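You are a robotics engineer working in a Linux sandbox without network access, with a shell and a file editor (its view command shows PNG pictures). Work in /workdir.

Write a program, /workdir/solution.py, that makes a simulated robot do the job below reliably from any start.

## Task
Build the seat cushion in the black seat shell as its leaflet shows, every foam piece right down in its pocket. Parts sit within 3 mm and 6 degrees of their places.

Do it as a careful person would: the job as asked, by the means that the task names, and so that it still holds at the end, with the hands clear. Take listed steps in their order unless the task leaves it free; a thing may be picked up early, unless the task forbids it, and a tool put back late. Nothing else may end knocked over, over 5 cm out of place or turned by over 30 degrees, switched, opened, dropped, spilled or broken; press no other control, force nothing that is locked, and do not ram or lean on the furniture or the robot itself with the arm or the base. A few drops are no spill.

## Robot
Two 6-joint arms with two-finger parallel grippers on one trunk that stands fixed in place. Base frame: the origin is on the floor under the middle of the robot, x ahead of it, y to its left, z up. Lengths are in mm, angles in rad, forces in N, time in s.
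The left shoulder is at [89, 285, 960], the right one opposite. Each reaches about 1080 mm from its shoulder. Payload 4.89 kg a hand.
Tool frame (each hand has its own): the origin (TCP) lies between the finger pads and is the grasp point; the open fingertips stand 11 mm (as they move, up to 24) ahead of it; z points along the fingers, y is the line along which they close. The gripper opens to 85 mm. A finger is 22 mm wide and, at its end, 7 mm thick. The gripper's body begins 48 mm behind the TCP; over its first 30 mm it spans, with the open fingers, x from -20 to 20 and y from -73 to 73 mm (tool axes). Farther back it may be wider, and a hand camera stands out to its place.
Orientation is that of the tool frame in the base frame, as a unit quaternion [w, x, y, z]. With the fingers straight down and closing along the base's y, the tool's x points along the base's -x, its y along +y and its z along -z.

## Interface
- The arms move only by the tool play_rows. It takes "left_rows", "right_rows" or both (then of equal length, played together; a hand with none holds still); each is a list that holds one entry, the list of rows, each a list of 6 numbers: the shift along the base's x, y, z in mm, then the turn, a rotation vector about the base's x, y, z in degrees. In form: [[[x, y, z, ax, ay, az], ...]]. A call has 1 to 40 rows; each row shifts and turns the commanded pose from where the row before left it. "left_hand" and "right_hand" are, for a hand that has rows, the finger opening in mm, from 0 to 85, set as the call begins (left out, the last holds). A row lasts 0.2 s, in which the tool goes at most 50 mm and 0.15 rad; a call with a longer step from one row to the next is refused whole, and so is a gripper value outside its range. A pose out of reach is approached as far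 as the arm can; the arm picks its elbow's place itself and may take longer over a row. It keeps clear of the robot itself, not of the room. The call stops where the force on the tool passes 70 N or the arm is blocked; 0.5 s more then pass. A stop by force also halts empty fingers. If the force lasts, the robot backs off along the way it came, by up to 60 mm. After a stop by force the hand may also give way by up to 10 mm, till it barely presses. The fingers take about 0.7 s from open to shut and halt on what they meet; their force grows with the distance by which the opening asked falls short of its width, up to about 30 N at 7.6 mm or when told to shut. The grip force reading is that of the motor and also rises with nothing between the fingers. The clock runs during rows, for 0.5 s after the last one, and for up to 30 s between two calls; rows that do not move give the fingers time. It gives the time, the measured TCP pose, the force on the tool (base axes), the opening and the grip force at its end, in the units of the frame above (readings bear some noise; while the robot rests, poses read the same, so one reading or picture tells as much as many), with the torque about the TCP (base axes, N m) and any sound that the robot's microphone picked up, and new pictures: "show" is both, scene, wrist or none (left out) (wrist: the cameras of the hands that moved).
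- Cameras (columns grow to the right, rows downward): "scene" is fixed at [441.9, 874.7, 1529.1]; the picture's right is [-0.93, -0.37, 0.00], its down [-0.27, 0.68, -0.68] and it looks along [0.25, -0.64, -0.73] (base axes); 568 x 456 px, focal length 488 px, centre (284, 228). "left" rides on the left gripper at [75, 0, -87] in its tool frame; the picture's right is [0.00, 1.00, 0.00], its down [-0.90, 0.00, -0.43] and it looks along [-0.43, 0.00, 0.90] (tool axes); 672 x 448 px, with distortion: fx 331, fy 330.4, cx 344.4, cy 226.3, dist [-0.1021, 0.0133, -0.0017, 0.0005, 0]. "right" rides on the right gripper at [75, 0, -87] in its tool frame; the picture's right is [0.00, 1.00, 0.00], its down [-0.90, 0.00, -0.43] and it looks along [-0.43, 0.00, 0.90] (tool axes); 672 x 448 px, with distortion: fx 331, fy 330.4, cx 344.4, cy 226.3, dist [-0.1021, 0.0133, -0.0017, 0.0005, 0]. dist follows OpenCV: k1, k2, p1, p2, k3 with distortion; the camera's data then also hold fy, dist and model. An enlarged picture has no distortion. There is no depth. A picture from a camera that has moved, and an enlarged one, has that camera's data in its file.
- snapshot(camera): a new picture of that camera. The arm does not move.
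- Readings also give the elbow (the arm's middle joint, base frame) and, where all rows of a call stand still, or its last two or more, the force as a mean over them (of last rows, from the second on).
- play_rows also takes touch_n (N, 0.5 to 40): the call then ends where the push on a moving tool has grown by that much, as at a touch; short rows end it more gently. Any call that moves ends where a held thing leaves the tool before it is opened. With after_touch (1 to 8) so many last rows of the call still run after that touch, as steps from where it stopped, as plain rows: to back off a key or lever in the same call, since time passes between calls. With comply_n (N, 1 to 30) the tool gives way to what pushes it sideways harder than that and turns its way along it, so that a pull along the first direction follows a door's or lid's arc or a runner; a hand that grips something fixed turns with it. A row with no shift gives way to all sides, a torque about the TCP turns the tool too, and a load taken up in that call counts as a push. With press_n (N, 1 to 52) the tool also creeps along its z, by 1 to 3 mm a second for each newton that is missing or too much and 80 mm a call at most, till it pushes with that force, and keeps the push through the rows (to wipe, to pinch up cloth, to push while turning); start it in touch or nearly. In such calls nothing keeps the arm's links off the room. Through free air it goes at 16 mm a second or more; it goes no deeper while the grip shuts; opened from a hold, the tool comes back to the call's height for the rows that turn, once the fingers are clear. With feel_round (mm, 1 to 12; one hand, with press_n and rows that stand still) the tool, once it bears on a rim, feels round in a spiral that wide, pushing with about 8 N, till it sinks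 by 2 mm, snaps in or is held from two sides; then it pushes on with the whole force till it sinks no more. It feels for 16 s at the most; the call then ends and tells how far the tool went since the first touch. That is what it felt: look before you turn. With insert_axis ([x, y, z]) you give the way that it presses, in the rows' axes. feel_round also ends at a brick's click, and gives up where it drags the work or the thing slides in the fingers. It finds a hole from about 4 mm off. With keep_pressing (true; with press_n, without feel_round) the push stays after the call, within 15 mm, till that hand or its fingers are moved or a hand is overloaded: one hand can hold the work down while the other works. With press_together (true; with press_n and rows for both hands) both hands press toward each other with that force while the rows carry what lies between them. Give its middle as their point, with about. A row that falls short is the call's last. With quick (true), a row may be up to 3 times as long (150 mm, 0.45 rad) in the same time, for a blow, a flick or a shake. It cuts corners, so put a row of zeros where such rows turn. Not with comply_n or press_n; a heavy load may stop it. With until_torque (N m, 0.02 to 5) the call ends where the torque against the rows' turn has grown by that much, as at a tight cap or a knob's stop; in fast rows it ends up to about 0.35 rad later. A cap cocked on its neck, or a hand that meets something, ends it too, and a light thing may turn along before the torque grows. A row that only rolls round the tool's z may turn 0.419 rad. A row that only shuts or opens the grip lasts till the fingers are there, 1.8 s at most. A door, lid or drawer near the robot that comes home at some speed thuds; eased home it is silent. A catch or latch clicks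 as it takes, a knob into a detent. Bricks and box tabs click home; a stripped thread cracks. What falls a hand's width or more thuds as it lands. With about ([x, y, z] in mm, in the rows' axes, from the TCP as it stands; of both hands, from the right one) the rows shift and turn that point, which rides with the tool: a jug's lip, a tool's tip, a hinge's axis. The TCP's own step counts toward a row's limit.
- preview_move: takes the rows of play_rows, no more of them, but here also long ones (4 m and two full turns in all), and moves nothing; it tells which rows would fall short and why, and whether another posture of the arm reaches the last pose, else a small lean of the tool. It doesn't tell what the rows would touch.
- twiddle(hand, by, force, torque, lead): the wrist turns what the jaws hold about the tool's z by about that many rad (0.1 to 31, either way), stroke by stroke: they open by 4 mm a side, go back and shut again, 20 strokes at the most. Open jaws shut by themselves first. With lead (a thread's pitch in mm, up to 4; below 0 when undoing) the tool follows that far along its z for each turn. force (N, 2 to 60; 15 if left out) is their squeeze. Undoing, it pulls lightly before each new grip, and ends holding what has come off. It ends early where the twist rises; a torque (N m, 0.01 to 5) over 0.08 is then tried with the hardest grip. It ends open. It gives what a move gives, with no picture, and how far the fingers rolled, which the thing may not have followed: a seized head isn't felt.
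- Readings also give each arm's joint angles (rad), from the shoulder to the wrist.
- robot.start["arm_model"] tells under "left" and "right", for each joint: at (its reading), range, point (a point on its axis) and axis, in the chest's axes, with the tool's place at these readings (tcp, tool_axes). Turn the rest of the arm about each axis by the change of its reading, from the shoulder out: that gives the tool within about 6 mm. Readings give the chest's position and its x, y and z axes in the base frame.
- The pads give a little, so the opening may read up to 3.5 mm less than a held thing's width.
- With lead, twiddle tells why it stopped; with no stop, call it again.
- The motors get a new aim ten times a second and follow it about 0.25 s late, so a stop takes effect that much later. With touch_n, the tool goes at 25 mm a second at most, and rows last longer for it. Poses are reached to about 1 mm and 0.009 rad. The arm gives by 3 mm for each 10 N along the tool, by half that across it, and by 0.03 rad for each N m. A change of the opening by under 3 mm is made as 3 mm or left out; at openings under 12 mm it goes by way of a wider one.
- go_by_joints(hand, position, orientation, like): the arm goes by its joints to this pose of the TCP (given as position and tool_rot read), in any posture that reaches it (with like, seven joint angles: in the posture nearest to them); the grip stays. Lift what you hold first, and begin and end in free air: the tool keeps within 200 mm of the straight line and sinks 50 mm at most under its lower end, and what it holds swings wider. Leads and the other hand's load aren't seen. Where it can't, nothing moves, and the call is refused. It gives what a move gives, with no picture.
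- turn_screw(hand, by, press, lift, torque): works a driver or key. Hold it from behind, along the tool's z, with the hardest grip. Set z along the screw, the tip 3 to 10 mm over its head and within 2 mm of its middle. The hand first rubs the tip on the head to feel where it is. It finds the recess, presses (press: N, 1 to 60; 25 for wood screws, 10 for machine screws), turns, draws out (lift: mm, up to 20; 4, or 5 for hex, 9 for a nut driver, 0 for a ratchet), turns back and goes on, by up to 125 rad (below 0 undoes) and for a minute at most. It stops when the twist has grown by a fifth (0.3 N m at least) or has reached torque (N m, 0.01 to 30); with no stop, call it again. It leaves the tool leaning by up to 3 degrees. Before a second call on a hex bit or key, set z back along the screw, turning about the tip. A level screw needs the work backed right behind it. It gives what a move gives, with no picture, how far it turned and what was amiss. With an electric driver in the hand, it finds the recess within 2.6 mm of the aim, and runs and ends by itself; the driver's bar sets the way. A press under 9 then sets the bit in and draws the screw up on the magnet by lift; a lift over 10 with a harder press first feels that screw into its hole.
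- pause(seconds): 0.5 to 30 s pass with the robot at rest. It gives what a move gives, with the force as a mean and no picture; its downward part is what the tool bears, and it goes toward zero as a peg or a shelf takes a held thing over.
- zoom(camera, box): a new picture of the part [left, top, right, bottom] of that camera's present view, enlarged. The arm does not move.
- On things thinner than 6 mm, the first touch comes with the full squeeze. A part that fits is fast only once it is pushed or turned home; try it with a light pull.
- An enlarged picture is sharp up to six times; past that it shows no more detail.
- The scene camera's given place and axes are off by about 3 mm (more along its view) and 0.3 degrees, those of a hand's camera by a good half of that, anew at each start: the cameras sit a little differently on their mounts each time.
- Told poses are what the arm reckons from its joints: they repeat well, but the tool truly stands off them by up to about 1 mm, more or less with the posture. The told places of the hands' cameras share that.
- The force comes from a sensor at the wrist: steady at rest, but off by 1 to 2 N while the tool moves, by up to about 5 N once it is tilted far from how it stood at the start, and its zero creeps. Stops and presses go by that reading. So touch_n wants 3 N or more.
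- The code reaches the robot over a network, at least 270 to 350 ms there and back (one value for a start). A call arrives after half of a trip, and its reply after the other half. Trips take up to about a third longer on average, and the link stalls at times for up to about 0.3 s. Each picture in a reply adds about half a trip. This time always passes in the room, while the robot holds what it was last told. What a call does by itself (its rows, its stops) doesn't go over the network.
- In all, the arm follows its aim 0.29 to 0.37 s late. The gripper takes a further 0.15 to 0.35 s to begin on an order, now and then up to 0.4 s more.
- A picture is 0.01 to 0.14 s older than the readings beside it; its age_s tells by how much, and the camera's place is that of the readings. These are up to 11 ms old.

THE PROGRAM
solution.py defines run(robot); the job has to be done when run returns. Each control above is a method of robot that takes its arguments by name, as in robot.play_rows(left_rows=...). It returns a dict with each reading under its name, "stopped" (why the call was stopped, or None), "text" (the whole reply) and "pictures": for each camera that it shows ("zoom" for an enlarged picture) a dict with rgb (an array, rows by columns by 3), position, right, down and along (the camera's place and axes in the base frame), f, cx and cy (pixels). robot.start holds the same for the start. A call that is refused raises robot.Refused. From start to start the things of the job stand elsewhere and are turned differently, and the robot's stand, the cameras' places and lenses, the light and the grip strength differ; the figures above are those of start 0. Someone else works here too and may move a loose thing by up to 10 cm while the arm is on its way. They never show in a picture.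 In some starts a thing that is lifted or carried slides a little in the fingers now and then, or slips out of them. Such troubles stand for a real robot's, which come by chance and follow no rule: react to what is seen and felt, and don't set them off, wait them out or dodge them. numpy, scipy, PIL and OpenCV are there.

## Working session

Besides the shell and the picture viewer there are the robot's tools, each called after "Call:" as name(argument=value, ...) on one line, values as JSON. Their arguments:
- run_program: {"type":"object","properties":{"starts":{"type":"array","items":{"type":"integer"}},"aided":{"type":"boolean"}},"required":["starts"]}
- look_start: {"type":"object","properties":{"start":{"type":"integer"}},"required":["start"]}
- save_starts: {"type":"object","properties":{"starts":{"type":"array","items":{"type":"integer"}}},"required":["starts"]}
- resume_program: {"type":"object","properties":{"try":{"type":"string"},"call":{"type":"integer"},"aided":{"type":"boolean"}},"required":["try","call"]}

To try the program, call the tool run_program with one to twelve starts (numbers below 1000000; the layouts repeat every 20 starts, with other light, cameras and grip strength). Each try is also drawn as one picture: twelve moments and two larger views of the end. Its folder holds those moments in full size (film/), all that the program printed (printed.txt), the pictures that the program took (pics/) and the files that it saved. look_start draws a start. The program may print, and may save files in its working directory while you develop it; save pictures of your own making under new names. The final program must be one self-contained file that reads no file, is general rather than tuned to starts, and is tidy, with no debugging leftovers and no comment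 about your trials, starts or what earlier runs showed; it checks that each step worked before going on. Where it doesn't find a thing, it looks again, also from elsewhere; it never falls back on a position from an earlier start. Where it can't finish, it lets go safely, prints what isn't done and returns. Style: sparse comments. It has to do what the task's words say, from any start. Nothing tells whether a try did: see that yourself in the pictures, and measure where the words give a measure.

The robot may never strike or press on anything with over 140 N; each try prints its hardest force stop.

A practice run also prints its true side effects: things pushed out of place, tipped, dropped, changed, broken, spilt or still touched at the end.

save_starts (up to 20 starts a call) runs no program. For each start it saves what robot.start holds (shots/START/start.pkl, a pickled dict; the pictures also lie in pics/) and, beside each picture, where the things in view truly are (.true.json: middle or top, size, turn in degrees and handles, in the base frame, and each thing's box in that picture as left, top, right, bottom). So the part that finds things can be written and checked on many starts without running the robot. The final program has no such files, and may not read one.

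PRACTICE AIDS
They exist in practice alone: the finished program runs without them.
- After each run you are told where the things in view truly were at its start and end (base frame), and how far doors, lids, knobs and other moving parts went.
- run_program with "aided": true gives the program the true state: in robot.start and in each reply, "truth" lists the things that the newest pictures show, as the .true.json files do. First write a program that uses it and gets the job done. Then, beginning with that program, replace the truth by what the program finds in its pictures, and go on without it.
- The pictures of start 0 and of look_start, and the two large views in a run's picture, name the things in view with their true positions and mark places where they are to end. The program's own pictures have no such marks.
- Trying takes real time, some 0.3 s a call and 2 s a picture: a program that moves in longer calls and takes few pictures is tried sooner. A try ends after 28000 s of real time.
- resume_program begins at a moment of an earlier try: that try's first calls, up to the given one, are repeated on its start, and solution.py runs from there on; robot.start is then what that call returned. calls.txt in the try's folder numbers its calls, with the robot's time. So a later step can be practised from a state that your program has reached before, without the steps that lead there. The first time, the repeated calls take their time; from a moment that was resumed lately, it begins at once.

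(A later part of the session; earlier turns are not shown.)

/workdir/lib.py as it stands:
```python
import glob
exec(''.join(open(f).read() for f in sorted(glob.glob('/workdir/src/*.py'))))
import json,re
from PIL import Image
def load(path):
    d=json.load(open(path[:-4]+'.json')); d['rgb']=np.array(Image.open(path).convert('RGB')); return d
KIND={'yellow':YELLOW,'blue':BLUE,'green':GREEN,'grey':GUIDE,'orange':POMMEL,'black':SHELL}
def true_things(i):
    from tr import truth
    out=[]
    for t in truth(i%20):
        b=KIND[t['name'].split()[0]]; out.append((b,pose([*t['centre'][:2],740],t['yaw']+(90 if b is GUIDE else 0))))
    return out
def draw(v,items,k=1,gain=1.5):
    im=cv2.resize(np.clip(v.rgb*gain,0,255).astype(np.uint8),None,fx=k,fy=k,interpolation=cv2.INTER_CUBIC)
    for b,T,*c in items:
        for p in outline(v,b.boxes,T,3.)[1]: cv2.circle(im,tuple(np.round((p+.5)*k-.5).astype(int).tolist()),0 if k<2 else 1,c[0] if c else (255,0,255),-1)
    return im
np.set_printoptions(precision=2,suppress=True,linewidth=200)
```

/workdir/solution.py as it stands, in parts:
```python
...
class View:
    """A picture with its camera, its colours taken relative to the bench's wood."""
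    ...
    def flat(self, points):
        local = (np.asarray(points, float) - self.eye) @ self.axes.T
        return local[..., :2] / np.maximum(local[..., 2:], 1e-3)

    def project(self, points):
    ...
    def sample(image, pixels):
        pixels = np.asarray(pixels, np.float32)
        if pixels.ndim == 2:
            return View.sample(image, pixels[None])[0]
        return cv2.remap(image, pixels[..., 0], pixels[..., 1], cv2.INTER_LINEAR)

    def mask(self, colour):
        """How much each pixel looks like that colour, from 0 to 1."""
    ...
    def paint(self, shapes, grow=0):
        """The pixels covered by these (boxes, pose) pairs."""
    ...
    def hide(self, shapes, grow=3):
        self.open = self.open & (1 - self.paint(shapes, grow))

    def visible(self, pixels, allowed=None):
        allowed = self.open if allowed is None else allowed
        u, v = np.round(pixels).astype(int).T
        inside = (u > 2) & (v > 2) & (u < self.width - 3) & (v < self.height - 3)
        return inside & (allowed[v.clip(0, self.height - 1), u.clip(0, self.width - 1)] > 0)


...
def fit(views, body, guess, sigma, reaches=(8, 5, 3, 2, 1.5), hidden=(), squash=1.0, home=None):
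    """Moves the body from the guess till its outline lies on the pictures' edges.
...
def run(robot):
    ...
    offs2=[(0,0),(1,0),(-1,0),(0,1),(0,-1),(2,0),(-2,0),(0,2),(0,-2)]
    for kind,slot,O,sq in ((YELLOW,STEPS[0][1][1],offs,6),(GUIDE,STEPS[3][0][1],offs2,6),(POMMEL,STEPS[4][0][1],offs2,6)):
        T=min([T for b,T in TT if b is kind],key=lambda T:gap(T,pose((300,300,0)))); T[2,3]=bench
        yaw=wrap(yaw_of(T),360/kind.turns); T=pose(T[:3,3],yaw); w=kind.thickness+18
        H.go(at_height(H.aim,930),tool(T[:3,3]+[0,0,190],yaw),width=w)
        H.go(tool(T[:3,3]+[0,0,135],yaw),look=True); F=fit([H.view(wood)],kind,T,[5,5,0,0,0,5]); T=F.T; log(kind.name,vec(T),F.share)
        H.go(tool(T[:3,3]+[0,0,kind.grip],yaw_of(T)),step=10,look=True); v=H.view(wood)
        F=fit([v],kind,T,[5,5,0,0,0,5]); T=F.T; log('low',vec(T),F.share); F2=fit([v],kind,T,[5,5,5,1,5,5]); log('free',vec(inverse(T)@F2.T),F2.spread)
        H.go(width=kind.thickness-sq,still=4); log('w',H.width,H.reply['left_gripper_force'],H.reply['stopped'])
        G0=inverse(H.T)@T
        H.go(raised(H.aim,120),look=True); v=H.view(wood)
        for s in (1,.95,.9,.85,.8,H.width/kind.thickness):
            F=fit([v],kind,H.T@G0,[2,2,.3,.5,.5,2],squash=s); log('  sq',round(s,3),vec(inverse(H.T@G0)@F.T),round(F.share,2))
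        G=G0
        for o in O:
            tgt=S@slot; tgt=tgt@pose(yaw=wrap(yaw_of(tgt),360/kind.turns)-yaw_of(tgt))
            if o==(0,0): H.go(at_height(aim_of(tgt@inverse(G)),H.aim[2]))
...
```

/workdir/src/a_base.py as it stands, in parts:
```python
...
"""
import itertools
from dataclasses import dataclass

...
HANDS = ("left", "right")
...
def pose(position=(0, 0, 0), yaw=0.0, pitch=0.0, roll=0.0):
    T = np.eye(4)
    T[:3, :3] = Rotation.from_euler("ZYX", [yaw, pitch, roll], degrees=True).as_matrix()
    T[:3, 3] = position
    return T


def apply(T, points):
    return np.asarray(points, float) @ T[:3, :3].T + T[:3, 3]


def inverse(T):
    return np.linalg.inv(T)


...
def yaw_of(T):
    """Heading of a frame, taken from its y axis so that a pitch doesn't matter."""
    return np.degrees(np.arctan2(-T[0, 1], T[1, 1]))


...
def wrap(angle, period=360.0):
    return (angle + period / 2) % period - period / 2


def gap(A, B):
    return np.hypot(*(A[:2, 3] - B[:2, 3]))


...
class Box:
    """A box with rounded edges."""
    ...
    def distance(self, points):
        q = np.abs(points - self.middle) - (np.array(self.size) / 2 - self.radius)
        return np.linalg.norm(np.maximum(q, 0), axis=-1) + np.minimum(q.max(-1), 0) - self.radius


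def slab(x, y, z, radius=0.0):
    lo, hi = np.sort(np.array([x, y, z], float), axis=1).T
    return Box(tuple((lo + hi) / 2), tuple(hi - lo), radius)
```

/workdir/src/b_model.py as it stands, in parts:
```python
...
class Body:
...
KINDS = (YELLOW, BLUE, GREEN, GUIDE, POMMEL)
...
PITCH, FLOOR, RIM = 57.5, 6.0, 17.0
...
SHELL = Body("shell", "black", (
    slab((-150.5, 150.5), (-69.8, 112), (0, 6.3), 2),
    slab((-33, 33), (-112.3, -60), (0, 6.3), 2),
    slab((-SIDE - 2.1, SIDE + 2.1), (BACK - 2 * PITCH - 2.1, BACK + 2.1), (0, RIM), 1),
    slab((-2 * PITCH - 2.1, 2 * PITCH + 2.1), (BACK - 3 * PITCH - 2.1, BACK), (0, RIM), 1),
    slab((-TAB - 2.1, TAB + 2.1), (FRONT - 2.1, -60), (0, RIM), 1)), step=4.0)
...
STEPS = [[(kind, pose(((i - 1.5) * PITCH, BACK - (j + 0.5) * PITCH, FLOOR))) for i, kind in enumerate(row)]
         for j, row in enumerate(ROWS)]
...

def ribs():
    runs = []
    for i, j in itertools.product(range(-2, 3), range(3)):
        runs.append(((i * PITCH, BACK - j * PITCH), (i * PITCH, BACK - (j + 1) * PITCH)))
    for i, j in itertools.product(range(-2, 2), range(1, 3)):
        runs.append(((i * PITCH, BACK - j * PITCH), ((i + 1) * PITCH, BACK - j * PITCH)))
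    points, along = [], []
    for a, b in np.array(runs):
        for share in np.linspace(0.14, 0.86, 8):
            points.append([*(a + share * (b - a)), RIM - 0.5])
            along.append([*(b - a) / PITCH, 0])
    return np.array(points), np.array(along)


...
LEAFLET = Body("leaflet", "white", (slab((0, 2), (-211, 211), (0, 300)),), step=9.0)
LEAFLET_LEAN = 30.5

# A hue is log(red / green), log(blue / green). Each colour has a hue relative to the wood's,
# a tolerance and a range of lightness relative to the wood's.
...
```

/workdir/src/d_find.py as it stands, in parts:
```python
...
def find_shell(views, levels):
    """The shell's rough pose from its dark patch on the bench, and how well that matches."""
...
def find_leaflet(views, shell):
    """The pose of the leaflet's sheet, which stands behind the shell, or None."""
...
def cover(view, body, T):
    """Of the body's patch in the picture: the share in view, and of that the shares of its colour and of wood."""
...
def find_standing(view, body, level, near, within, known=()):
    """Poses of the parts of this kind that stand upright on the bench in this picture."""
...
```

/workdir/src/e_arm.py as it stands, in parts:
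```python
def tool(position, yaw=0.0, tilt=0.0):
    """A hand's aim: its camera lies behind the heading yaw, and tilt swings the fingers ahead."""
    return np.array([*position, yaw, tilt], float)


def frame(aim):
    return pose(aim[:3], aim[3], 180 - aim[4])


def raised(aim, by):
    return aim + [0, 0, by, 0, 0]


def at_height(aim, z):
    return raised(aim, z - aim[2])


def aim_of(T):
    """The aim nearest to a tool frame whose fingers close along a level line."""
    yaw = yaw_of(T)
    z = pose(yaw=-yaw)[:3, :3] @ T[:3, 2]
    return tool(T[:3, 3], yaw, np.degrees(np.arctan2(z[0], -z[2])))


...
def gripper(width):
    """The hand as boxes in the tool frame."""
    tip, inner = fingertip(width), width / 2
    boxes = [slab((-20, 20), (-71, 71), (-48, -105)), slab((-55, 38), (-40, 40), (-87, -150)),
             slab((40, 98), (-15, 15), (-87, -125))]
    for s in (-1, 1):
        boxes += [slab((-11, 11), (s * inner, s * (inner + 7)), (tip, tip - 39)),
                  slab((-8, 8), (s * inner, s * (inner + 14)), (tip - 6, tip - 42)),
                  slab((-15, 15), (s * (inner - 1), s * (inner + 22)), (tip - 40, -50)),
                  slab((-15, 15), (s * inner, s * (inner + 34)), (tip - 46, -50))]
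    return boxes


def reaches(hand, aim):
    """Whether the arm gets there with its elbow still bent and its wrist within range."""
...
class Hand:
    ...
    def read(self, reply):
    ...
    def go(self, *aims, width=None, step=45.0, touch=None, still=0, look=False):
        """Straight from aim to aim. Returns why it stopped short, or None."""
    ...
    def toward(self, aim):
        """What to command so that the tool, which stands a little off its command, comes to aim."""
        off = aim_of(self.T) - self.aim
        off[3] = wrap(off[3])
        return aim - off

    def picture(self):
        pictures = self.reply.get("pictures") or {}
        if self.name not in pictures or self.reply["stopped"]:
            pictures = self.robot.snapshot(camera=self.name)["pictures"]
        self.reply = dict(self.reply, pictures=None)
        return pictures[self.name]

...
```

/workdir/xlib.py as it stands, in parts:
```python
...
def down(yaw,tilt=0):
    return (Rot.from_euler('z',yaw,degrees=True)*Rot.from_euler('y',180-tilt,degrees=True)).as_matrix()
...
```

View /workdir/view/g.png

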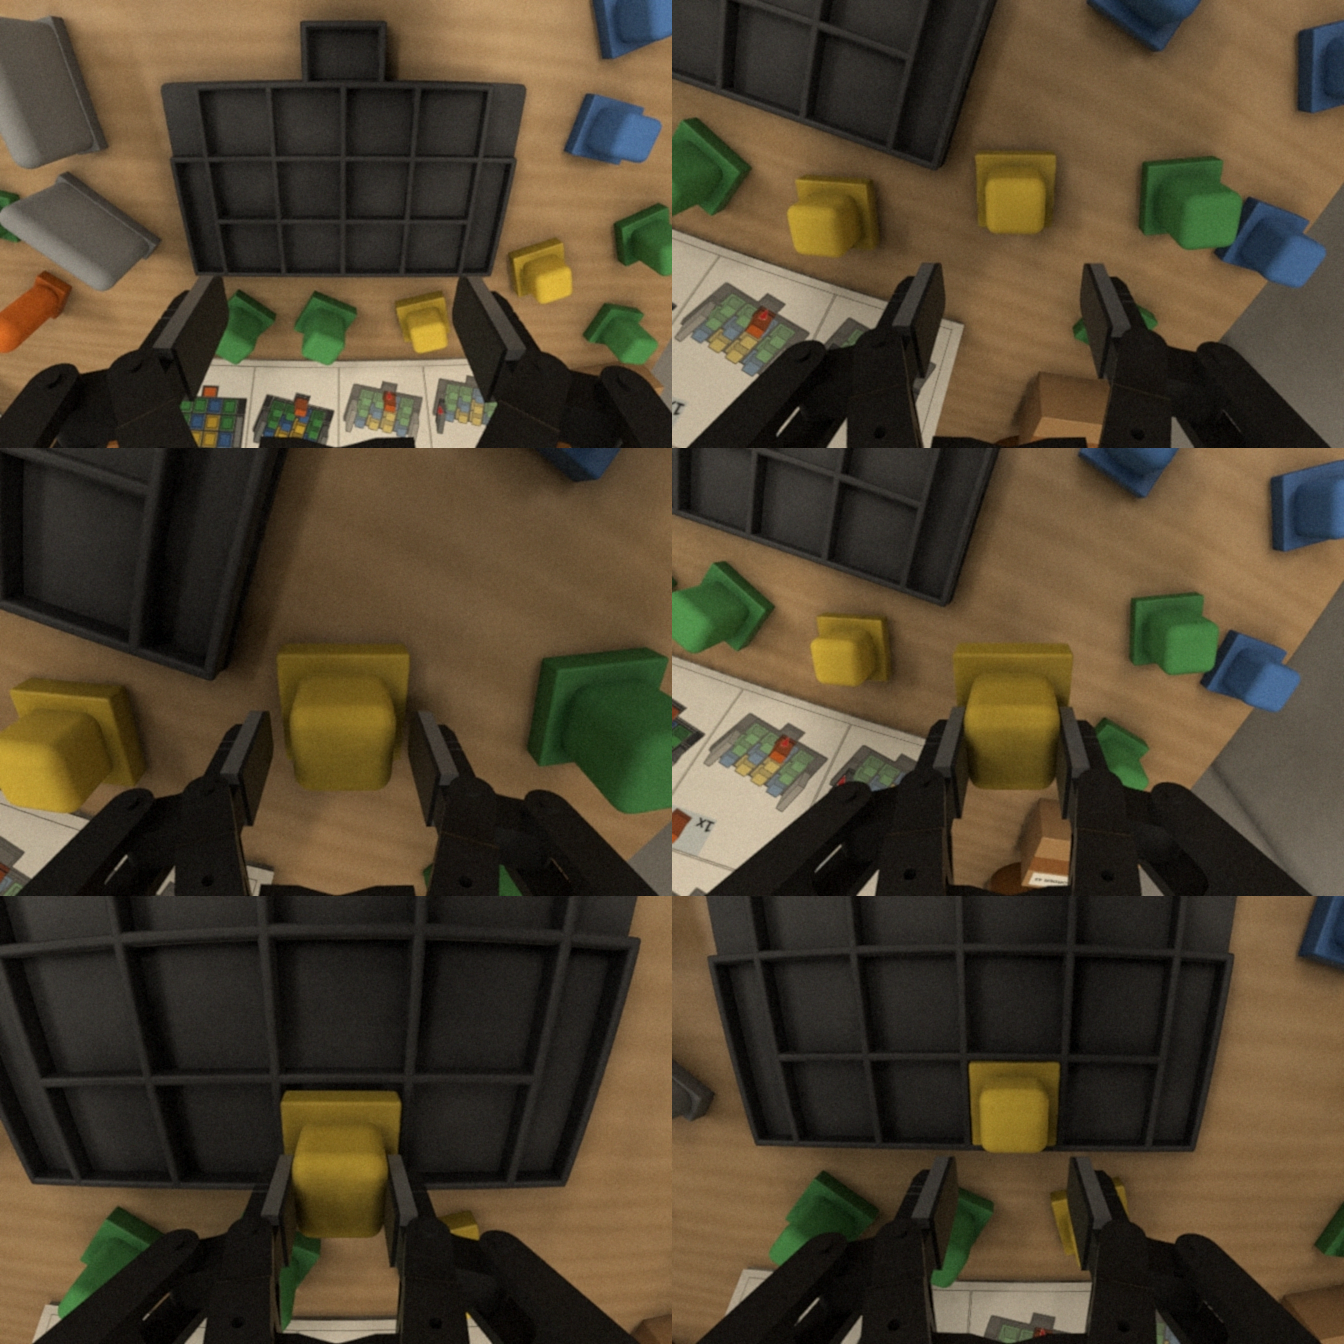

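```bash
cd /workdir && cat > src/f_bench.py <<'EOF'
@dataclass(eq=False)
class Part:
    kind: Body
    T: np.ndarray
    seen_from: float = 0.0   # how far off the camera was


@functools.lru_cache(maxsize=None)
def skin(boxes):
    """Points all over these boxes."""
    points = []
    for box in boxes:
        axes = [np.linspace(m - s / 2, m + s / 2, int(s // 8) + 2) for m, s in zip(box.middle, box.size)]
        grid = np.stack(np.meshgrid(*axes), -1).reshape(-1, 3)
        points.append(grid[np.abs(box.distance(grid)) < 3])
    return np.vstack(points)


def clearance(points, shapes):
    """How near the points come to these (boxes, pose) pairs, up to 30 mm."""
    least = 30.0
    for boxes, T in shapes:
        span = max(np.linalg.norm(box.corners(), axis=1).max() for box in boxes)
        near = points[np.linalg.norm(points - T[:3, 3], axis=1) < span + least]
        if len(near):
            local = apply(inverse(T), near)
            least = min(least, *(box.distance(local).min() for box in boxes))
    return least


class Bench:
    """What is known of the things on the bench."""

    def __init__(self, shell, leaflet):
        self.shell, self.leaflet, self.level = shell, leaflet, shell[2, 3]
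        self.loose, self.seated, self.trodden = [], [], []
        xs, ys = np.arange(-400, 401, 10.0), np.arange(-600, 601, 10.0)
        self.grid = np.stack(np.meshgrid(xs, ys, 0.0), -1)[:, :, 0] + shell[:3, 3]
        self.bare = np.zeros(self.grid.shape[:2], np.uint8)

    def set_shell(self, T):
        self.shell = pose((*T[:2, 3], self.level), yaw_of(T))

    def built(self):
        return [(kind.boxes, self.shell @ place) for kind, place in self.seated]

    def parts(self, but=None):
        return self.built() + [(p.kind.boxes, p.T) for p in self.loose if p is not but]

    def stand(self):
        return [] if self.leaflet is None else [(LEAFLET_STAND, self.leaflet)]

    def obstacles(self, but=None):
        return self.parts(but) + self.stand() + [(SHELL.boxes, self.shell)]

    def missing(self):
        have = [kind for kind, _ in self.seated] + [p.kind for p in self.loose]
        return [k for k in KINDS if have.count(k) < sum(kind is k for step in STEPS for kind, _ in step)]

    def notice(self, view):
        """Brings the loose parts and the map of bare wood up to date."""
        found = []
        for kind in KINDS:
            for T in find_standing(view, kind, self.level, self.shell[:3, 3], 650, self.built()):
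                if clearance(apply(T, [[0, 0, 8]]), self.stand() + [(SHELL.boxes, self.shell)]) > 8:
                    found.append(self.enter(kind, T, np.linalg.norm(T[:3, 3] - view.eye)))
        for part in list(self.loose):
            if part not in found:
                seen, filled, wood = cover(view, part.kind, part.T)
                if seen > 0.5 and filled < 0.5 and wood > 0.35:
                    self.loose.remove(part)
        pixels = view.project(self.grid.reshape(-1, 3))
        clear = view.visible(pixels, view.open & (1 - view.paint(self.parts(), 3)))
        clear &= np.linalg.norm(self.grid.reshape(-1, 3) - view.eye, axis=1) < 600
        self.bare.flat[clear] = view.sample(view.mask("wood"), pixels[clear]) > 0.5

    def enter(self, kind, T, far):
        near = [p for p in self.loose if gap(p.T, T) < 36]
        part = next((p for p in near if p.kind is kind), None) or Part(kind, T, np.inf)
        if far < max(1.2 * part.seen_from, 300):
            part.T, part.seen_from = T, far
        self.loose = [p for p in self.loose if p not in near] + [part]
        if far < 450:
            self.trodden.append(T[:2, 3])
        return part

    def lift(self, part):
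        self.loose.remove(part)
        self.bare[np.linalg.norm(self.grid - part.T[:3, 3], axis=2) < 45] = 1

    def free_spots(self, kind):
        """Bare places, surely on the bench, with room for such a part; the roomiest first."""
        corners = apply(self.shell, SHELL.boxes[0].corners())[:, :2]
        hull = cv2.convexHull(np.vstack([corners, *self.trodden]).astype(np.float32))
        room = cv2.distanceTransform(self.bare, cv2.DIST_L2, 3) * 10
        for _, T in self.parts():
            room = np.minimum(room, np.linalg.norm(self.grid - T[:3, 3], axis=2) - 37)
        spots = []
        for k in np.argsort(-room.ravel())[:int((room > np.hypot(*kind.boxes[0].size[:2]) / 2 + 6).sum())]:
            spot = self.grid.reshape(-1, 3)[k]
            if cv2.pointPolygonTest(hull, (spot[0], spot[1]), False) > 0 \
                    and all(np.linalg.norm(spot - s) > 35 for s in spots):
                spots.append(spot)
        return spots


EOF
cat > src/g_plan.py <<'EOF'
def ways_round(kind, T):
    return [T @ pose(yaw=k * 360 / kind.turns) for k in range(kind.turns)]


def grip_aim(kind, T, tilt):
    return tool(apply(T, [0, 0, kind.grip + 0.15 * abs(tilt)]), yaw_of(T), tilt)


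def aim_cost(bench, hand, aim, width, but=None):
    """How awkward it is to come down to this aim with the fingers so far open."""
    if not (reaches(hand, aim) and reaches(hand, raised(aim, 110))):
        return np.inf
    room = clearance(apply(frame(aim), skin(gripper(width))), bench.obstacles(but))
    if room < 0.5:
        return np.inf
    return (aim[3] / 100) ** 2 + abs(aim[4]) / 20 + 0.4 * max(0.0, 6 - room)


@dataclass
class Plan:
    """One part taken by one hand to its pocket or, where that can't be done at once, to the bench."""
    cost: float
    part: Part
    hand: str
    start: np.ndarray
    aim: np.ndarray
    end: np.ndarray
    direct: bool


def best_end(bench, hand, kind, grip, T, but=None):
    """(cost, pose) of the handiest way round to set a part that is held so down at T."""
    return min(((aim_cost(bench, hand, aim_of(end @ inverse(grip)), kind.thickness + RELEASE, but), end)
                for end in ways_round(kind, T)), key=lambda option: option[0])


def best_spot(bench, hand, kind, grip, place, near, but=None):
    """The same for a place on the bench from which the part can be taken straight to its pocket."""
    straight = inverse(frame(grip_aim(kind, np.eye(4), 0)))
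    finishers = [h for h in HANDS if best_end(bench, h, kind, straight, bench.shell @ place)[0] < np.inf]
    best = (np.inf, None)
    for rank, spot in enumerate(bench.free_spots(kind)):
        extra = 0.03 * rank + np.linalg.norm(spot - near) / 500
        if extra < best[0] and any(reaches(h, tool(spot + [40, 0, 150])) for h in finishers):
            for yaw in (0, 45, 90, -45)[:8 // kind.turns]:
                cost, end = best_end(bench, hand, kind, grip, pose(spot, yaw), but)
                best = min(best, (cost + extra, end), key=lambda option: option[0])
    return best


def make_plan(bench, kind, place, tools):
    """The cheapest way to get a part of this kind to that place; tools are the hands' present aims."""
    grips = []
    for part, hand in itertools.product([p for p in bench.loose if p.kind is kind], HANDS):
        for start, tilt in itertools.product(ways_round(kind, part.T), (0, 10, 20, 30)):
            aim = grip_aim(kind, start, tilt)
            cost = aim_cost(bench, hand, aim, kind.thickness + OPENING, part)
            cost += np.linalg.norm(aim[:2] - tools[hand][:2]) / 300 + abs(aim[3] - tools[hand][3]) / 300
            if cost < np.inf:
                grips.append((cost + part.seen_from / 600, part, hand, start, aim))
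    grips.sort(key=lambda g: g[0])
    plans = []
    for cost, part, hand, start, aim in grips:
        if aim[4] == 0:
            more, end = best_end(bench, hand, kind, inverse(frame(aim)) @ start, bench.shell @ place, part)
            if more < np.inf:
                plans.append(Plan(cost + more, part, hand, start, aim, end, True))
    if plans:
        return min(plans, key=lambda plan: plan.cost)
    for cost, part, hand, start, aim in grips:
        more, end = best_spot(bench, hand, kind, inverse(frame(aim)) @ start, place, part.T[:3, 3], part)
        if more < np.inf:
            return Plan(cost + more, part, hand, start, aim, end, False)
    return None


def route(bench, start, end, floor, load):
    """Aims that lead up to floor, across and round the leaflet to end; load is what rides on the tool."""
    first = at_height(start, max(start[2], floor))
    for back in range(0, 301, 50):
        limit = max(first[0], end[0]) - back
        way = [first] + [np.array([limit, *a[1:]]) for a in (first, end) if a[0] > limit] + [end]
        stations = [a + (b - a) * k for a, b in zip(way, way[1:]) for k in np.linspace(0, 1, 12)]
        room = [clearance(apply(frame(a), load), bench.stand()) for a in stations]
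        if min(room) >= min(25, room[0] - 2, room[-1] - 2):
            break
    return way if first[2] > start[2] + 1 else way[1:]


EOF
cat > src/h_job.py <<'EOF'
class Unfinished(Exception):
    """The job can't go on."""


class Dropped(Exception):
    """The part has left the fingers."""


@dataclass
class Load:
    kind: Body
    grip: np.ndarray   # the part's pose in the tool frame


class Builder:
    def __init__(self, robot):
        self.robot = robot
        self.hands = {name: Hand(robot, name) for name in HANDS}
        self.wood = {}
        self.bench = None
        self.hand = self.hands["left"]
        self.load = None

    # Moving and looking

    def held(self):
        return self.hand.T @ self.load.grip

    def move(self, *aims, **options):
        """Moves the hand in use; returns why it stopped short, if it did."""
        stopped = self.hand.go(*aims, **options)
        if stopped: log("   stopped:", stopped, self.hand.aim, self.hand.width, self.hand.force)  #dev
        if self.load and self.hand.width < 0.55 * self.load.kind.thickness:
            raise Dropped
        return stopped

    def travel(self, aim, width=None, look=True):
        level = self.bench.level
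        floor, riding = level + TRAVEL, skin(gripper(85))
        if self.load:
            carried = apply(self.load.grip, skin(self.load.kind.boxes))
            floor = level + CARRY - (carried @ frame(aim)[2, :3]).min()
            riding = np.vstack([riding, carried])
        aim = at_height(aim, max(aim[2], floor))
        for _ in range(3):
            if not self.move(*route(self.bench, self.hand.aim, aim, floor, riding), width=width, look=look):
                return True
        return False

    def park(self):
        side = 1 if self.hand.name == "left" else -1
        self.travel(tool((470 + side * 50, side * 560, self.bench.level + 330)), look=False)

    def use(self, name):
        if self.hand.name != name:
            self.park()
            self.hand = self.hands[name]

    def view(self):
        view = self.hand.view(self.wood.get(self.hand.name))
        log("  pic", self.hand.name, self.hand.reply["time_s"], self.hand.aim)  #dev
        return view

    def observe(self):
        view = self.view()
        if self.load:
            view.hide([(self.load.kind.boxes, self.held())], 8)
        self.bench.notice(view)
        return view

    # Finding the things

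    def first_views(self):
        """The start's pictures, then more from the height at which the hands start."""
        views = [View(self.robot.start["pictures"]["scene"])] + [h.view() for h in self.hands.values()]
        yield views
        height = max(h.aim[2] for h in self.hands.values())
        for name, x, y in (("right", 480, -400), ("left", 480, 150), ("left", 650, 150), ("left", 600, 450)):
            self.hands[name].go(tool((x, y, height)), look=True)
            views.append(self.hands[name].view())
            yield views

    def find_work(self):
        for views in self.first_views():
            shell, score = find_shell(views, range(620, 861, 30))
            leaflet = find_leaflet(views, shell) if score > 0.7 else None
            log("shell", vec(shell), score, None if leaflet is None else vec(leaflet))  #dev
            if leaflet is not None:
                break
        if score <= 0.7:
            raise Unfinished("the seat shell wasn't found")
        self.bench = Bench(shell, leaflet)
        self.hand = self.hands["right"]
        self.use("left")
        for offset in ((-20, 0, 230), (0, 60, 260), (-60, -60, 260)):
            self.travel(tool(shell[:3, 3] + offset))
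            view = self.view()
            result = fit([view], SHELL, shell, (20, 20, 20, 0.2, 0.2, 6), reaches=(20, 14, 9, 5, 3, 2, 1.5))
            log("close", vec(result.T), result.share, result.count)  #dev
            if result.share > 0.6:
                shell = pose(result.T[:3, 3], yaw_of(result.T))
                self.wood["left"] = view.wood
                self.bench = Bench(shell, find_leaflet(views + [view], shell))
                self.bench.notice(view)
                return
        raise Unfinished("the seat shell wasn't found")

    def survey(self, kinds, wide=False):
        """Looks round the shell till no part of these kinds is missing."""
        bench = self.bench
        offsets = [(-70, 240), (130, 240), (130, 0), (130, -240), (-70, -240), (-130, 0)]
        if wide:
            offsets = [(30, 380), (220, 330), (30, 130), (30, -130), (220, -330), (30, -400), (-130, -130), (-130, 130)]
        for dx, dy in offsets:
            if not set(kinds) & set(bench.missing()):
                break
            spot = bench.shell[:3, 3] + [dx, dy, 260]
            options = [(name, tool(spot - [back, 0, 0])) for back in (0, 50, 100, 150) for name in HANDS]
            for name, aim in options:
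                if reaches(name, aim) and clearance(apply(frame(aim), skin(gripper(85))), bench.stand()) > 25:
                    self.use(name)
                    self.travel(aim, width=85)
                    self.observe()
                    break
        log("loose", [(p.kind.colour, p.T[:2, 3].round().tolist(), round(p.seen_from)) for p in bench.loose], bench.missing() and [k.name for k in bench.missing()])  #dev

    def sight_shell(self, view, but=None):
        """The shell's pose in this picture, if it is about where it was."""
        bench = self.bench
        hidden = bench.parts(but) + ([(self.load.kind.boxes, self.held())] if self.load else [])
        result = fit([view], SHELL, bench.shell, (4, 4, 2, 0.25, 0.25, 2), hidden=hidden)
        log("   shell", vec(inverse(bench.shell) @ result.T), round(result.share, 2), result.count, result.spread)  #dev
        if result.share < 0.5 or result.count < 25:
            return None
        bench.set_shell(result.T)
        return result.T

    def refind_shell(self):
        bench = self.bench
        views = []
        for offset in ((-30, 0, 290), (-30, 130, 290), (-30, -130, 290), (80, 0, 290)):
            aim = tool(bench.shell[:3, 3] + offset)
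            if not reaches(self.hand.name, aim):
                continue
            self.travel(aim)
            views.append(self.view())
            if self.load:
                views[-1].hide([(self.load.kind.boxes, self.held())], 8)
            shell, score = find_shell(views, [bench.level])
            hidden = [(kind.boxes, shell @ place) for kind, place in bench.seated]
            result = fit(views, SHELL, shell, (10, 10, 2, 0.2, 0.2, 5), reaches=(12, 8, 5, 3, 2), hidden=hidden)
            log("refind", vec(shell), score, vec(result.T), result.share, result.count)  #dev
            if result.share > 0.55 and result.count > 60:
                bench.set_shell(result.T)
                bench.notice(views[-1])
                return
        raise Unfinished("the seat shell is no longer to be seen")

    def sight_load(self, view):
        """Finds how the part now sits in the fingers; returns whether that worked."""
        kind, home = self.load.kind, self.held()
        squash = min(1.0, self.hand.width / kind.thickness)
        result = fit([view], kind, home, (3, 2, 1, 0.5, 2, 2), squash=squash)
        if result.share < 0.85:
            for x, z, pitch in itertools.product((0, -7, 7), (0, -9), (0, -14, 14)):
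                guess = home @ pose((x, 0, z + kind.grip), pitch=pitch) @ pose((0, 0, -kind.grip))
                other = fit([view], kind, guess, (8, 2, 8, 1, 12, 2), squash=squash, home=home)
                if other.share * other.count > 1.08 * result.share * result.count:
                    result = other
        log("   load", vec(inverse(home) @ result.T), round(result.share, 2), result.count, "w", self.hand.width)  #dev
        if result.share > 0.55:
            self.load.grip = inverse(self.hand.T) @ result.T
        return result.share > 0.55

    # Handling one part

    def plan(self, kind, place):
        return make_plan(self.bench, kind, place, {name: hand.aim for name, hand in self.hands.items()})

    def approach(self, plan, place):
        """Goes over the planned part and looks at it; returns the plan for what is there, if it is near."""
        part, kind = plan.part, plan.part.kind
        self.use(plan.hand)
        self.travel(raised(plan.aim, HOVER), width=kind.thickness + OPENING)
        part.seen_from = np.inf
        self.observe()
        if part.seen_from == np.inf and part in self.bench.loose:
            self.bench.loose.remove(part)
        fresh = self.plan(kind, place)
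        if fresh and fresh.part is part and fresh.hand == plan.hand \
                and np.abs(fresh.aim - plan.aim)[[0, 1, 3, 4]].max() < 12:
            return fresh
        return None

    def pick(self, plan):
        """Takes the part under the hand; returns whether it is in the fingers."""
        hand, kind, T, aim = self.hand, plan.part.kind, plan.start, plan.aim
        self.move(raised(aim, kind.height - kind.grip + 45), step=15)
        if not self.move(aim, step=5, touch=6, look=True):
            result = fit([self.view()], kind, T, (5, 5, 2, 0, 0, 5))
            log("   low", vec(inverse(T) @ result.T), round(result.share, 2), result.count)  #dev
            if result.share > 0.55 and gap(result.T, T) < 8:
                T = result.T
                centred = grip_aim(kind, T, aim[4])
                centred[2:4] = aim[2], aim[3] + wrap(centred[3] - aim[3])
                self.move(hand.toward(centred), step=3, still=1)
                self.move(width=0, still=5)
                self.move(still=1)
                log("   shut", hand.width, hand.reply[hand.name + "_gripper_force"])  #dev
                if 0.55 * kind.thickness < hand.width < kind.thickness + 3:
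                    grip = inverse(hand.T) @ T
                    grip = pose((grip[0, 3], 0, grip[2, 3])) @ pose(pitch=aim[4] - 180)
                    self.bench.lift(plan.part)
                    self.load = Load(kind, grip)
                    return True
                self.move(width=kind.thickness + OPENING, still=4)
        self.move(raised(hand.aim, HOVER), step=20, look=True)
        self.observe()
        return False

    def let_go(self):
        kind, self.load = self.load.kind, None
        self.move(width=kind.thickness + RELEASE, still=5)
        self.move(raised(self.hand.aim, 30), step=10)
        self.move(raised(self.hand.aim, HOVER - 30), step=30, look=True)

    def aim_for(self, end):
        aim = aim_of(end @ inverse(self.load.grip))
        aim[3] = self.hand.aim[3] + wrap(aim[3] - self.hand.aim[3])
        return aim

    def set_down(self, end):
        """Stands the held part on the bench; returns whether it got down."""
        kind = self.load.kind
        self.travel(aim_of(end @ inverse(self.load.grip)))
        self.sight_load(self.view())
        aim = self.aim_for(end)
        self.move(at_height(aim, self.hand.aim[2]))
        self.move(raised(aim, -6), step=4, touch=4)
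        log("   set down", self.hand.T[2, 3] - aim[2])  #dev
        if self.hand.T[2, 3] > aim[2] + 7:
            self.bench.bare[np.linalg.norm(self.bench.grid - end[:3, 3], axis=2) < 40] = 0
            return False
        self.bench.loose.append(Part(kind, end, 300))
        self.let_go()
        self.observe()
        return True

    def insert(self, place):
        """Lowers the held part into its pocket; returns whether it went right down."""
        bench, hand, kind = self.bench, self.hand, self.load.kind
        for _ in range(3):
            cost, end = best_end(bench, hand.name, kind, self.load.grip, bench.shell @ place)
            if cost == np.inf:
                return False
            turned = inverse(bench.shell) @ end
            self.travel(aim_of(end @ inverse(self.load.grip)))
            view = self.view()
            if not self.sight_load(view):
                return False
            if self.sight_shell(view) is not None:
                break
            self.refind_shell()
        else:
            return False
        aim = self.aim_for(bench.shell @ turned)
        self.move(at_height(aim, hand.aim[2] - 8))
        for nudge in ((0, 0), (0, 0), (1.8, 0), (-1.8, 0), (0, 1.8), (0, -1.8)):
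            if self.move(raised(aim, RIM - FLOOR + 6), step=5, touch=6, look=True):
                return False
            view = self.view()
            shell = self.sight_shell(view) if self.sight_load(view) else None
            if shell is None:
                return False
            end = shell @ turned @ pose((*nudge, 0))
            aim = self.aim_for(pose(end[:3, 3], yaw_of(end)))
            command = hand.toward(aim)
            self.move(raised(command, RIM - FLOOR + 4), step=3, still=1)
            log("   over", aim_of(hand.T) - aim)  #dev
            self.move(raised(command, -4), step=2, touch=6)
            log("   depth", aim_of(hand.T) - aim, hand.force)  #dev
            if hand.T[2, 3] < aim[2] + 3:
                self.let_go()
                return True
        return False

    def in_pocket(self, view, kind, place):
        """Whether the picture shows the part right down in its pocket."""
        bench = self.bench
        others = [(k.boxes, bench.shell @ p) for k, p in bench.seated if p is not place]
        shell = self.sight_shell(view)
        home = (bench.shell if shell is None else shell) @ place
        result = fit([view], sunk(kind), home, (1.5, 1.5, 1.5, 2, 2, 2), reaches=(5, 3, 2, 1.5), hidden=others)
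        off = inverse(home) @ result.T
        log("   seat", kind.colour, vec(off), round(result.share, 2), result.count, cover(view, sunk(kind), home))  #dev
        return True

    def fill(self, kind, place):
        bench = self.bench
        searches = [False, True]
        for _ in range(16):
            plan = self.plan(kind, place)
            log("plan", kind.name, plan and (plan.hand, plan.aim, plan.direct, round(plan.cost, 2)))  #dev
            if plan is None:
                if not searches:
                    break
                self.survey([kind], searches.pop(0))
                continue
            plan = self.approach(plan, place)
            if plan is None or not self.pick(plan):
                continue
            try:
                if plan.direct and self.insert(place):
                    bench.seated.append((kind, place))
                    if self.in_pocket(self.view(), kind, place):
                        return
                else:
                    self.put_aside(place)
            except Dropped:
                log("DROPPED", kind.name, self.hand.aim)  #dev
                self.load = None
                spot = self.hand.aim
                for dx, dy, yaw in ((0, 0, 0), (0, 90, -40), (0, -90, 40)):
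                    self.travel(tool((spot[0] + dx, spot[1] + dy, bench.level + 200), yaw), width=85)
                    self.observe()
        raise Unfinished(f"a {kind.name} couldn't be put in its pocket")

    def put_aside(self, place):
        for _ in range(4):
            _, end = best_spot(self.bench, self.hand.name, self.load.kind, self.load.grip, place, self.held()[:3, 3])
            if end is not None and self.set_down(end):
                return
        raise Unfinished("there is no room to set a part down")

    def build(self):
        self.find_work()
        self.survey(KINDS)
        for step in STEPS:
            for kind, place in step:
                self.fill(kind, place)
        for yaw in (0, 60):
            self.travel(tool(self.bench.shell[:3, 3] + [-20, 0, 230], yaw), width=85)
            view = self.view()
            for kind, place in self.bench.seated:
                self.in_pocket(view, kind, place)
        self.park()


def run(robot):
    builder = Builder(robot)
    try:
        builder.build()
    except Unfinished as trouble:
        print("Not done:", trouble)
EOF
python - <<'EOF'
import re
s=open('src/a_base.py').read()
s=s.replace("import itertools\n","import functools\nimport itertools\n")
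open('src/a_base.py','w').write(s)
s=open('src/b_model.py').read()
s=s.replace("LEAFLET_LEAN = 30.5\n","LEAFLET_LEAN = 30.5\nLEAFLET_STAND = (slab((0, 170), (-211, 211), (0, 300)),)\n")
s=s.replace('''def ribs():''','''@functools.lru_cache(maxsize=None)
def sunk(kind):
    """What shows of a part that stands in its pocket."""
    foot, block = kind.boxes
    boxes = (Box((0, 0, 12), (*foot.size[:2], 4), 2), block)
    return Body(kind.name, kind.colour, boxes, kind.grip, kind.turns)


def ribs():''')
open('src/b_model.py','w').write(s)
s=open('src/e_arm.py').read()
s=s.replace('''def tool(position''','''# Heights over the bench of the TCP and of a carried part on the way, and over a grip for a look.
TRAVEL, CARRY, HOVER = 130.0, 105.0, 90.0
# How much wider than a part the fingers open to take it and to let it go.
OPENING, RELEASE = 18, 8


def tool(position''',1)
s=s.replace("    return boxes\n","    return tuple(boxes)\n")
open('src/e_arm.py','w').write(s)
EOF
cat > devhead.py <<'EOF'
import time as _time
_LOG = open('log.txt', 'w')
np.set_printoptions(precision=2, suppress=True, linewidth=200)
def log(*a): print(*a, file=_LOG, flush=True)
def vec(T): return np.r_[T[:3, 3], Rotation.from_matrix(T[:3, :3]).as_rotvec(degrees=True)]
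EOF
cat > build.sh <<'EOF'
#!/bin/bash
cd /workdir
if [ "$1" = final ]; then cat src/*.py | grep -v '#dev$' > solution.py; else cat src/*.py devhead.py $1 > solution.py; fi
python -m py_compile solution.py && wc -l solution.py
EOF
chmod +x build.sh; ./build.sh
cat >> lib.py <<'EOF'
def log(*a): print(*a)
def vec(T): return np.r_[T[:3, 3], Rotation.from_matrix(T[:3, :3]).as_rotvec(degrees=True)]
EOF
cat > tplan.py <<'EOF'
from lib import *
import pickle,time,sys
for i in range(20):
    s=pickle.load(open(f'shots/{i}/start.pkl','rb')); TT=true_things(i); S0=[T for b,T in TT if b is SHELL][0]
    class R: start=s
    V=[View(s['pictures']['scene'])]+[Hand(R,h).view() for h in HANDS]
    B=Bench(S0,find_leaflet(V,S0)); B.loose=[Part(b,T,300) for b,T in TT if b is not SHELL]; B.trodden=[p.T[:2,3] for p in B.loose]
    B.bare[:]=np.min([b.distance(apply(inverse(S0),B.grid+[0,0,3])) for b in SHELL.boxes],0)>0
    tools={'left':tool(S0[:3,3]),'right':tool((420,-560,1060))}; out=[]; t=time.time()
    for kind,place in sum(STEPS,[]):
        for n in range(3):
            p=make_plan(B,kind,place,tools)
            if p is None: out.append('NONE:'+kind.colour); break
            room=clearance(apply(frame(p.aim),skin(gripper(kind.thickness+OPENING))),B.obstacles(p.part))
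            out.append(f"{p.hand[0]}{'' if p.direct else '*'}{p.aim[3]:.0f}"+(f"/{p.aim[4]:.0f}" if p.aim[4] else '')+(f"!{room:.0f}" if room<5 else ''))
            B.lift(p.part); tools={'left':tool((520,560,1060)),'right':tool((420,-560,1060))}; tools[p.hand]=aim_of(p.end@inverse(inverse(frame(p.aim))@p.start))
            if p.direct: B.seated.append((kind,place)); out[-1]+=f">{tools[p.hand][3]:.0f}" if abs(tools[p.hand][3])>20 else ''; break
            B.loose.append(Part(kind,p.end,200))
    print(i,len(TT),' '.join(out),f'{time.time()-t:.1f}')
EOF
python tplan.py
```

```text
1250 solution.py
0 16 l42 l-5>-90 l1>-90 l-45>-90 l-2 r*-30 l-0 l-10 l-12 l43 l-41 l*-44/10 l-0 l*-21/20 l-0 l-86 r-74 r41>-90 2.6
1 16 l4 l-6>-90 l-29>-90 l-18>-90 l-22 l38 l19 l25 l-12 l-44 l-7 l17 l4 l-76 r-0>-90 2.3
2 16 l-23 l7>-90 l6>-90 l-13>-90 l9 l27 l29 l8 l10 l14 l-36 l-85 l57 r-77 r30>-90 2.4
3 16 l-33 l39>-90 l-9>-90 l-37>-90 l2 l-16 l-11 l-8 l14 l-28 l*20/10 l-0 r*2/30 r-0 l15 r-32 r-69>-90 2.4
4 16 l-7 l30>83 l-13>83 l55>83 l-3 r-21 l-1 l17 l-7 l-9 l-39 r73 r-26 r67 r42>83 2.8
5 16 l29 l35>-89 r-9>-89 l27>-89 l-15 l-39 l17 l32 l72 l-36 l-43 r-1 r10 r-86 r-38>-89 2.5
6 16 l2 l3>89 l17>89 l-8>89 l-22 l19 l-19 l-6 l12 l35 l-2 l-43 r-41 r80 r-73>89 2.8
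7 16 l-16 l-39 l35 l18 l29>-83 r*-24 l-0 l4 l10 l41>-83 l-52 l40 l77 l-0>-83 r-16>-83 r*68 l-0 2.6
8 16 l41 l-6>83 l-28>83 l17>83 l11 l-31 l-38 l1 l32 l-35 l14 r-4 l-27 l-67 r-8>83 2.1
9 16 l-20 l29>-89 l4>-89 l-49>-89 l21 l-9 l35 l-25 l-0 l-31 l23 r36 l2 r36 r-86>-89 2.2
10 16 l-18 l-4>-90 r-32>-90 l-3>-90 l-32 l22 l-3 l-9 l-19 l32 l12 r-6 r-54 r71 r-26>-90 2.9
11 16 l-14 l-5>-90 l-49>-90 l-88>-90 l25 l-4 l-34 l28 l-40 l-35 l-25 l35 l-32 l29 l21>-90 2.2
12 16 l12 l4>-89 l-2>-89 l-47>-89 l-5 l9 l19 l25 l-4 l42 l23 l31 l-20 r9 r18>-89 2.2
13 16 l-20 l-6 l-48 l-21 l17>77 l2 l37 l-38 l13>77 l41 l-41 l72 l2>77 l-1>77 l100 2.5
14 16 l-20 l-36>-90 l-36>-90 l17>-90 l1 l19 l15 l4 l-22 l18 r9 l-3 l20 l63 r40>-90 2.3
15 16 l-8 l7>-90 l17>-90 l25>-90 l11 l-30 l-6 l-6 l10 l25 l-22 l20 l-0 r64 l-90>-90 2.3
16 16 l10 l27>83 l-14>83 l18>83 l53 r44 l-6 l5 l16 l42 l11 l15!4 l-57 l82 r-0>83 2.7
17 16 l1 l-15>-90 l22>-90 l18>-90 l19 l-25 l22 l20 l4 l-24 l10 l18 l58 r6 r-49>-90 1.9
18 16 l-9 l16>-90 l21>-90 l25>-90 l-42 l-3 l4 l-28 l-14 l38 l27 l-13 l8 l48 l-38>-90 2.1
19 16 l-9 l-41 l21 l-2 l-7>89 l18 l-17 l-20 l8>89 l20 l-2 l-85 l23>89 l77>89 l77 2.6
```

```bash
cd /workdir && python - <<'EOF'
s=open('src/g_plan.py').read()
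s=s.replace('''def aim_cost(bench, hand, aim, width, but=None):''','''def aim_cost(bench, hand, aim, width, ample, but=None):''')
s=s.replace("max(0.0, 6 - room)","max(0.0, ample - room)")
s=s.replace("kind.thickness + RELEASE, but)","kind.thickness + RELEASE, 3, but)")
s=s.replace("kind.thickness + OPENING, part)","kind.thickness + OPENING, 7, part)")
open('src/g_plan.py','w').write(s)
EOF
./build.sh
```

```text
1250 solution.py
```

Call:
run_program(starts=[101,102,107])

```text
start 101: the program ran to its end; ended at 1058 s after 415 calls; force stops 0; side effects: none; picture: runs/008_start101/film.png
truly, at the start (base frame, mm): black seat shell middle [579.0, 160.0, 748.0], turned -90.0 degrees; green foam cell middle [555.0, 376.0, 768.0], turned 83.0 degrees; blue foam cell middle [562.0, 452.0, 765.0], turned -86.0 degrees; green foam cell middle [664.0, -146.0, 768.0], turned -102.0 degrees; green foam cell middle [644.0, 426.0, 768.0], turned 107.0 degrees; green foam cell middle [660.0, -44.0, 768.0], turned 158.0 degrees; yellow foam cell middle [461.0, 423.0, 762.0], turned 38.0 degrees; blue foam cell middle [466.0, 537.0, 765.0], turned -44.0 degrees; green foam cell middle [778.0, 74.0, 768.0], turned -155.0 degrees; blue foam cell middle [565.0, 546.0, 765.0], turned -161.0 degrees; yellow foam cell middle [768.0, -38.0, 762.0], turned -29.0 degrees; yellow foam cell middle [769.0, 208.0, 762.0], turned -6.0 degrees; blue foam cell middle [735.0, 529.0, 765.0], turned -18.0 degrees; grey hip guide middle [417.0, 90.0, 781.0], turned 14.0 degrees; grey hip guide middle [542.0, -115.0, 781.0], turned -86.0 degrees; orange knee pommel middle [867.0, -199.0, 782.0], turned 0.0 degrees
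truly, at the end (base frame, mm): black seat shell middle [579.0, 160.0, 748.0], turned -90.0 degrees; green foam cell middle [542.0, 131.0, 774.0], turned 90.0 degrees; blue foam cell middle [658.0, 248.0, 771.0], turned -90.0 degrees; green foam cell middle [542.0, 247.0, 774.0], turned -90.0 degrees; green foam cell middle [542.0, 74.0, 774.0], turned 90.0 degrees; green foam cell middle [600.0, 247.0, 774.0], turned -180.0 degrees; yellow foam cell middle [600.0, 189.0, 768.0], turned 0.0 degrees; blue foam cell middle [542.0, 189.0, 771.0], turned 0.0 degrees; green foam cell middle [600.0, 73.0, 774.0], turned 180.0 degrees; blue foam cell middle [658.0, 74.0, 771.0], turned -180.0 degrees; yellow foam cell middle [658.0, 131.0, 768.0], turned 0.0 degrees; yellow foam cell middle [658.0, 189.0, 768.0], turned 0.0 degrees; blue foam cell middle [600.0, 131.0, 771.0], turned 0.0 degrees; grey hip guide middle [417.0, 90.0, 781.0], turned 14.0 degrees; grey hip guide middle [579.0, 470.0, 781.0], turned -90.0 degrees; orange knee pommel middle [867.0, -199.0, 782.0], turned 0.0 degrees
Not done: a hip guide couldn't be put in its pocket

start 102: the program ran to its end; ended at 1015 s after 396 calls; force stops 0; side effects: none; picture: runs/008_start102/film.png
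truly, at the start (base frame, mm): black seat shell middle [579.0, 160.0, 748.0], turned -90.0 degrees; green foam cell middle [509.0, 356.0, 768.0], turned -80.0 degrees; blue foam cell middle [502.0, 547.0, 765.0], turned 104.0 degrees; green foam cell middle [703.0, -81.0, 768.0], turned 95.0 degrees; green foam cell middle [550.0, 444.0, 768.0], turned 54.0 degrees; green foam cell middle [419.0, 148.0, 768.0], turned -82.0 degrees; yellow foam cell middle [597.0, 361.0, 762.0], turned 7.0 degrees; blue foam cell middle [748.0, 127.0, 765.0], turned -113.0 degrees; green foam cell middle [601.0, -87.0, 768.0], turned -81.0 degrees; blue foam cell middle [448.0, 445.0, 765.0], turned -151.0 degrees; yellow foam cell middle [462.0, -39.0, 762.0], turned -174.0 degrees; yellow foam cell middle [714.0, 511.0, 762.0], turned 27.0 degrees; blue foam cell middle [730.0, 410.0, 765.0], turned -13.0 degrees; grey hip guide middle [516.0, -178.0, 781.0], turned -33.0 degrees; grey hip guide middle [839.0, -112.0, 781.0], turned -167.0 degrees; orange knee pommel middle [706.0, -158.0, 782.0], turned -150.0 degrees
truly, at the end (base frame, mm): black seat shell middle [579.0, 160.0, 748.0], turned -90.0 degrees; green foam cell middle [542.0, 247.0, 774.0], turned -90.0 degrees; blue foam cell middle [542.0, 189.0, 771.0], turned 90.0 degrees; green foam cell middle [542.0, 131.0, 774.0], turned 91.0 degrees; green foam cell middle [600.0, 73.0, 774.0], turned -90.0 degrees; yellow foam cell middle [658.0, 189.0, 768.0], turned 0.0 degrees; blue foam cell middle [658.0, 246.0, 771.0], turned -90.0 degrees; green foam cell middle [600.0, 247.0, 774.0], turned -90.0 degrees; blue foam cell middle [600.0, 131.0, 771.0], turned -179.0 degrees; yellow foam cell middle [658.0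, 131.0, 768.0], turned -180.0 degrees; yellow foam cell middle [600.0, 189.0, 768.0], turned 0.0 degrees; blue foam cell middle [658.0, 73.0, 771.0], turned 0.0 degrees; grey hip guide middle [629.0, 390.0, 752.0], turned 90.0 degrees; grey hip guide middle [468.0, 479.0, 781.0], turned -90.0 degrees; orange knee pommel middle [706.0, -158.0, 782.0], turned -150.0 degrees; white spares box right side middle [462.0, -588.0, 741.0], turned to 0.0 degrees (shut 90.0, open 0.0)
truly, parts that move: white spares box right side turns from 90 (shut) to 0 (open) degrees: 0 at the start, 0 to 0 on the way, 0 at the end
Not done: a hip guide couldn't be put in its pocket

start 107: the program ran to its end; ended at 1195 s after 437 calls; force stops 0; side effects: none; picture: runs/008_start107/film.png
truly, at the start (base frame, mm): black seat shell middle [711.0, 183.0, 748.0], turned -173.0 degrees; green foam cell middle [602.0, 419.0, 768.0], turned -140.0 degrees; blue foam cell middle [749.0, 545.0, 765.0], turned -86.0 degrees; green foam cell middle [616.0, -18.0, 768.0], turned -103.0 degrees; green foam cell middle [845.0, 369.0, 768.0], turned -170.0 degrees; green foam cell middle [523.0, -16.0, 768.0], turned 131.0 degrees; yellow foam cell middle [719.0, 465.0, 762.0], turned 141.0 degrees; blue foam cell middle [527.0, 557.0, 765.0], turned 38.0 degrees; green foam cell middle [712.0, -36.0, 768.0], turned -61.0 degrees; blue foam cell middle [627.0, 522.0, 765.0], turned 18.0 degrees; yellow foam cell middle [749.0, -164.0, 762.0], turned -25.0 degrees; yellow foam cell middle [884.0, 553.0, 762.0], turned 125.0 degrees; blue foam cell middle [884.0, 469.0, 765.0], turned -106.0 degrees; grey hip guide middle [563.0, -90.0, 781.0], turned -90.0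 degrees; grey hip guide middle [571.0, -160.0, 781.0], turned 74.0 degrees; orange knee pommel middle [838.0, -59.0, 782.0], turned -112.0 degrees
truly, at the end (base frame, mm): black seat shell middle [711.0, 183.0, 748.0], turned -173.0 degrees; green foam cell middle [792.0, 230.0, 774.0], turned -173.0 degrees; blue foam cell middle [684.0, 158.0, 771.0], turned -83.0 degrees; green foam cell middle [620.0, 209.0, 774.0], turned -173.0 degrees; green foam cell middle [627.0, 151.0, 774.0], turned -173.0 degrees; green foam cell middle [678.0, 215.0, 774.0], turned 97.0 degrees; yellow foam cell middle [750.0, 108.0, 768.0], turned -173.0 degrees; blue foam cell middle [735.0, 222.0, 771.0], turned 7.0 degrees; green foam cell middle [799.0, 172.0, 774.0], turned -83.0 degrees; blue foam cell middle [806.0, 115.0, 771.0], turned 7.0 degrees; yellow foam cell middle [742.0, 165.0, 768.0], turned 7.0 degrees; yellow foam cell middle [692.0, 100.0, 768.0], turned 97.0 degrees; blue foam cell middle [635.0, 93.0, 771.0], turned -83.0 degrees; grey hip guide middle [751.0, 482.0, 781.0], turned -90.0 degrees; grey hip guide middle [571.0, -160.0, 781.0], turned 74.0 degrees; orange knee pommel middle [838.0, -59.0, 782.0], turned -112.0 degrees
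Not done: a hip guide couldn't be put in its pocket
```

```bash
cd /workdir; ls runs
```

```text
002_start1
003_start18
004_start18
005_start18
006_start19
006_start3
006_start6
007_start18
008_start101
008_start102
008_start107
```

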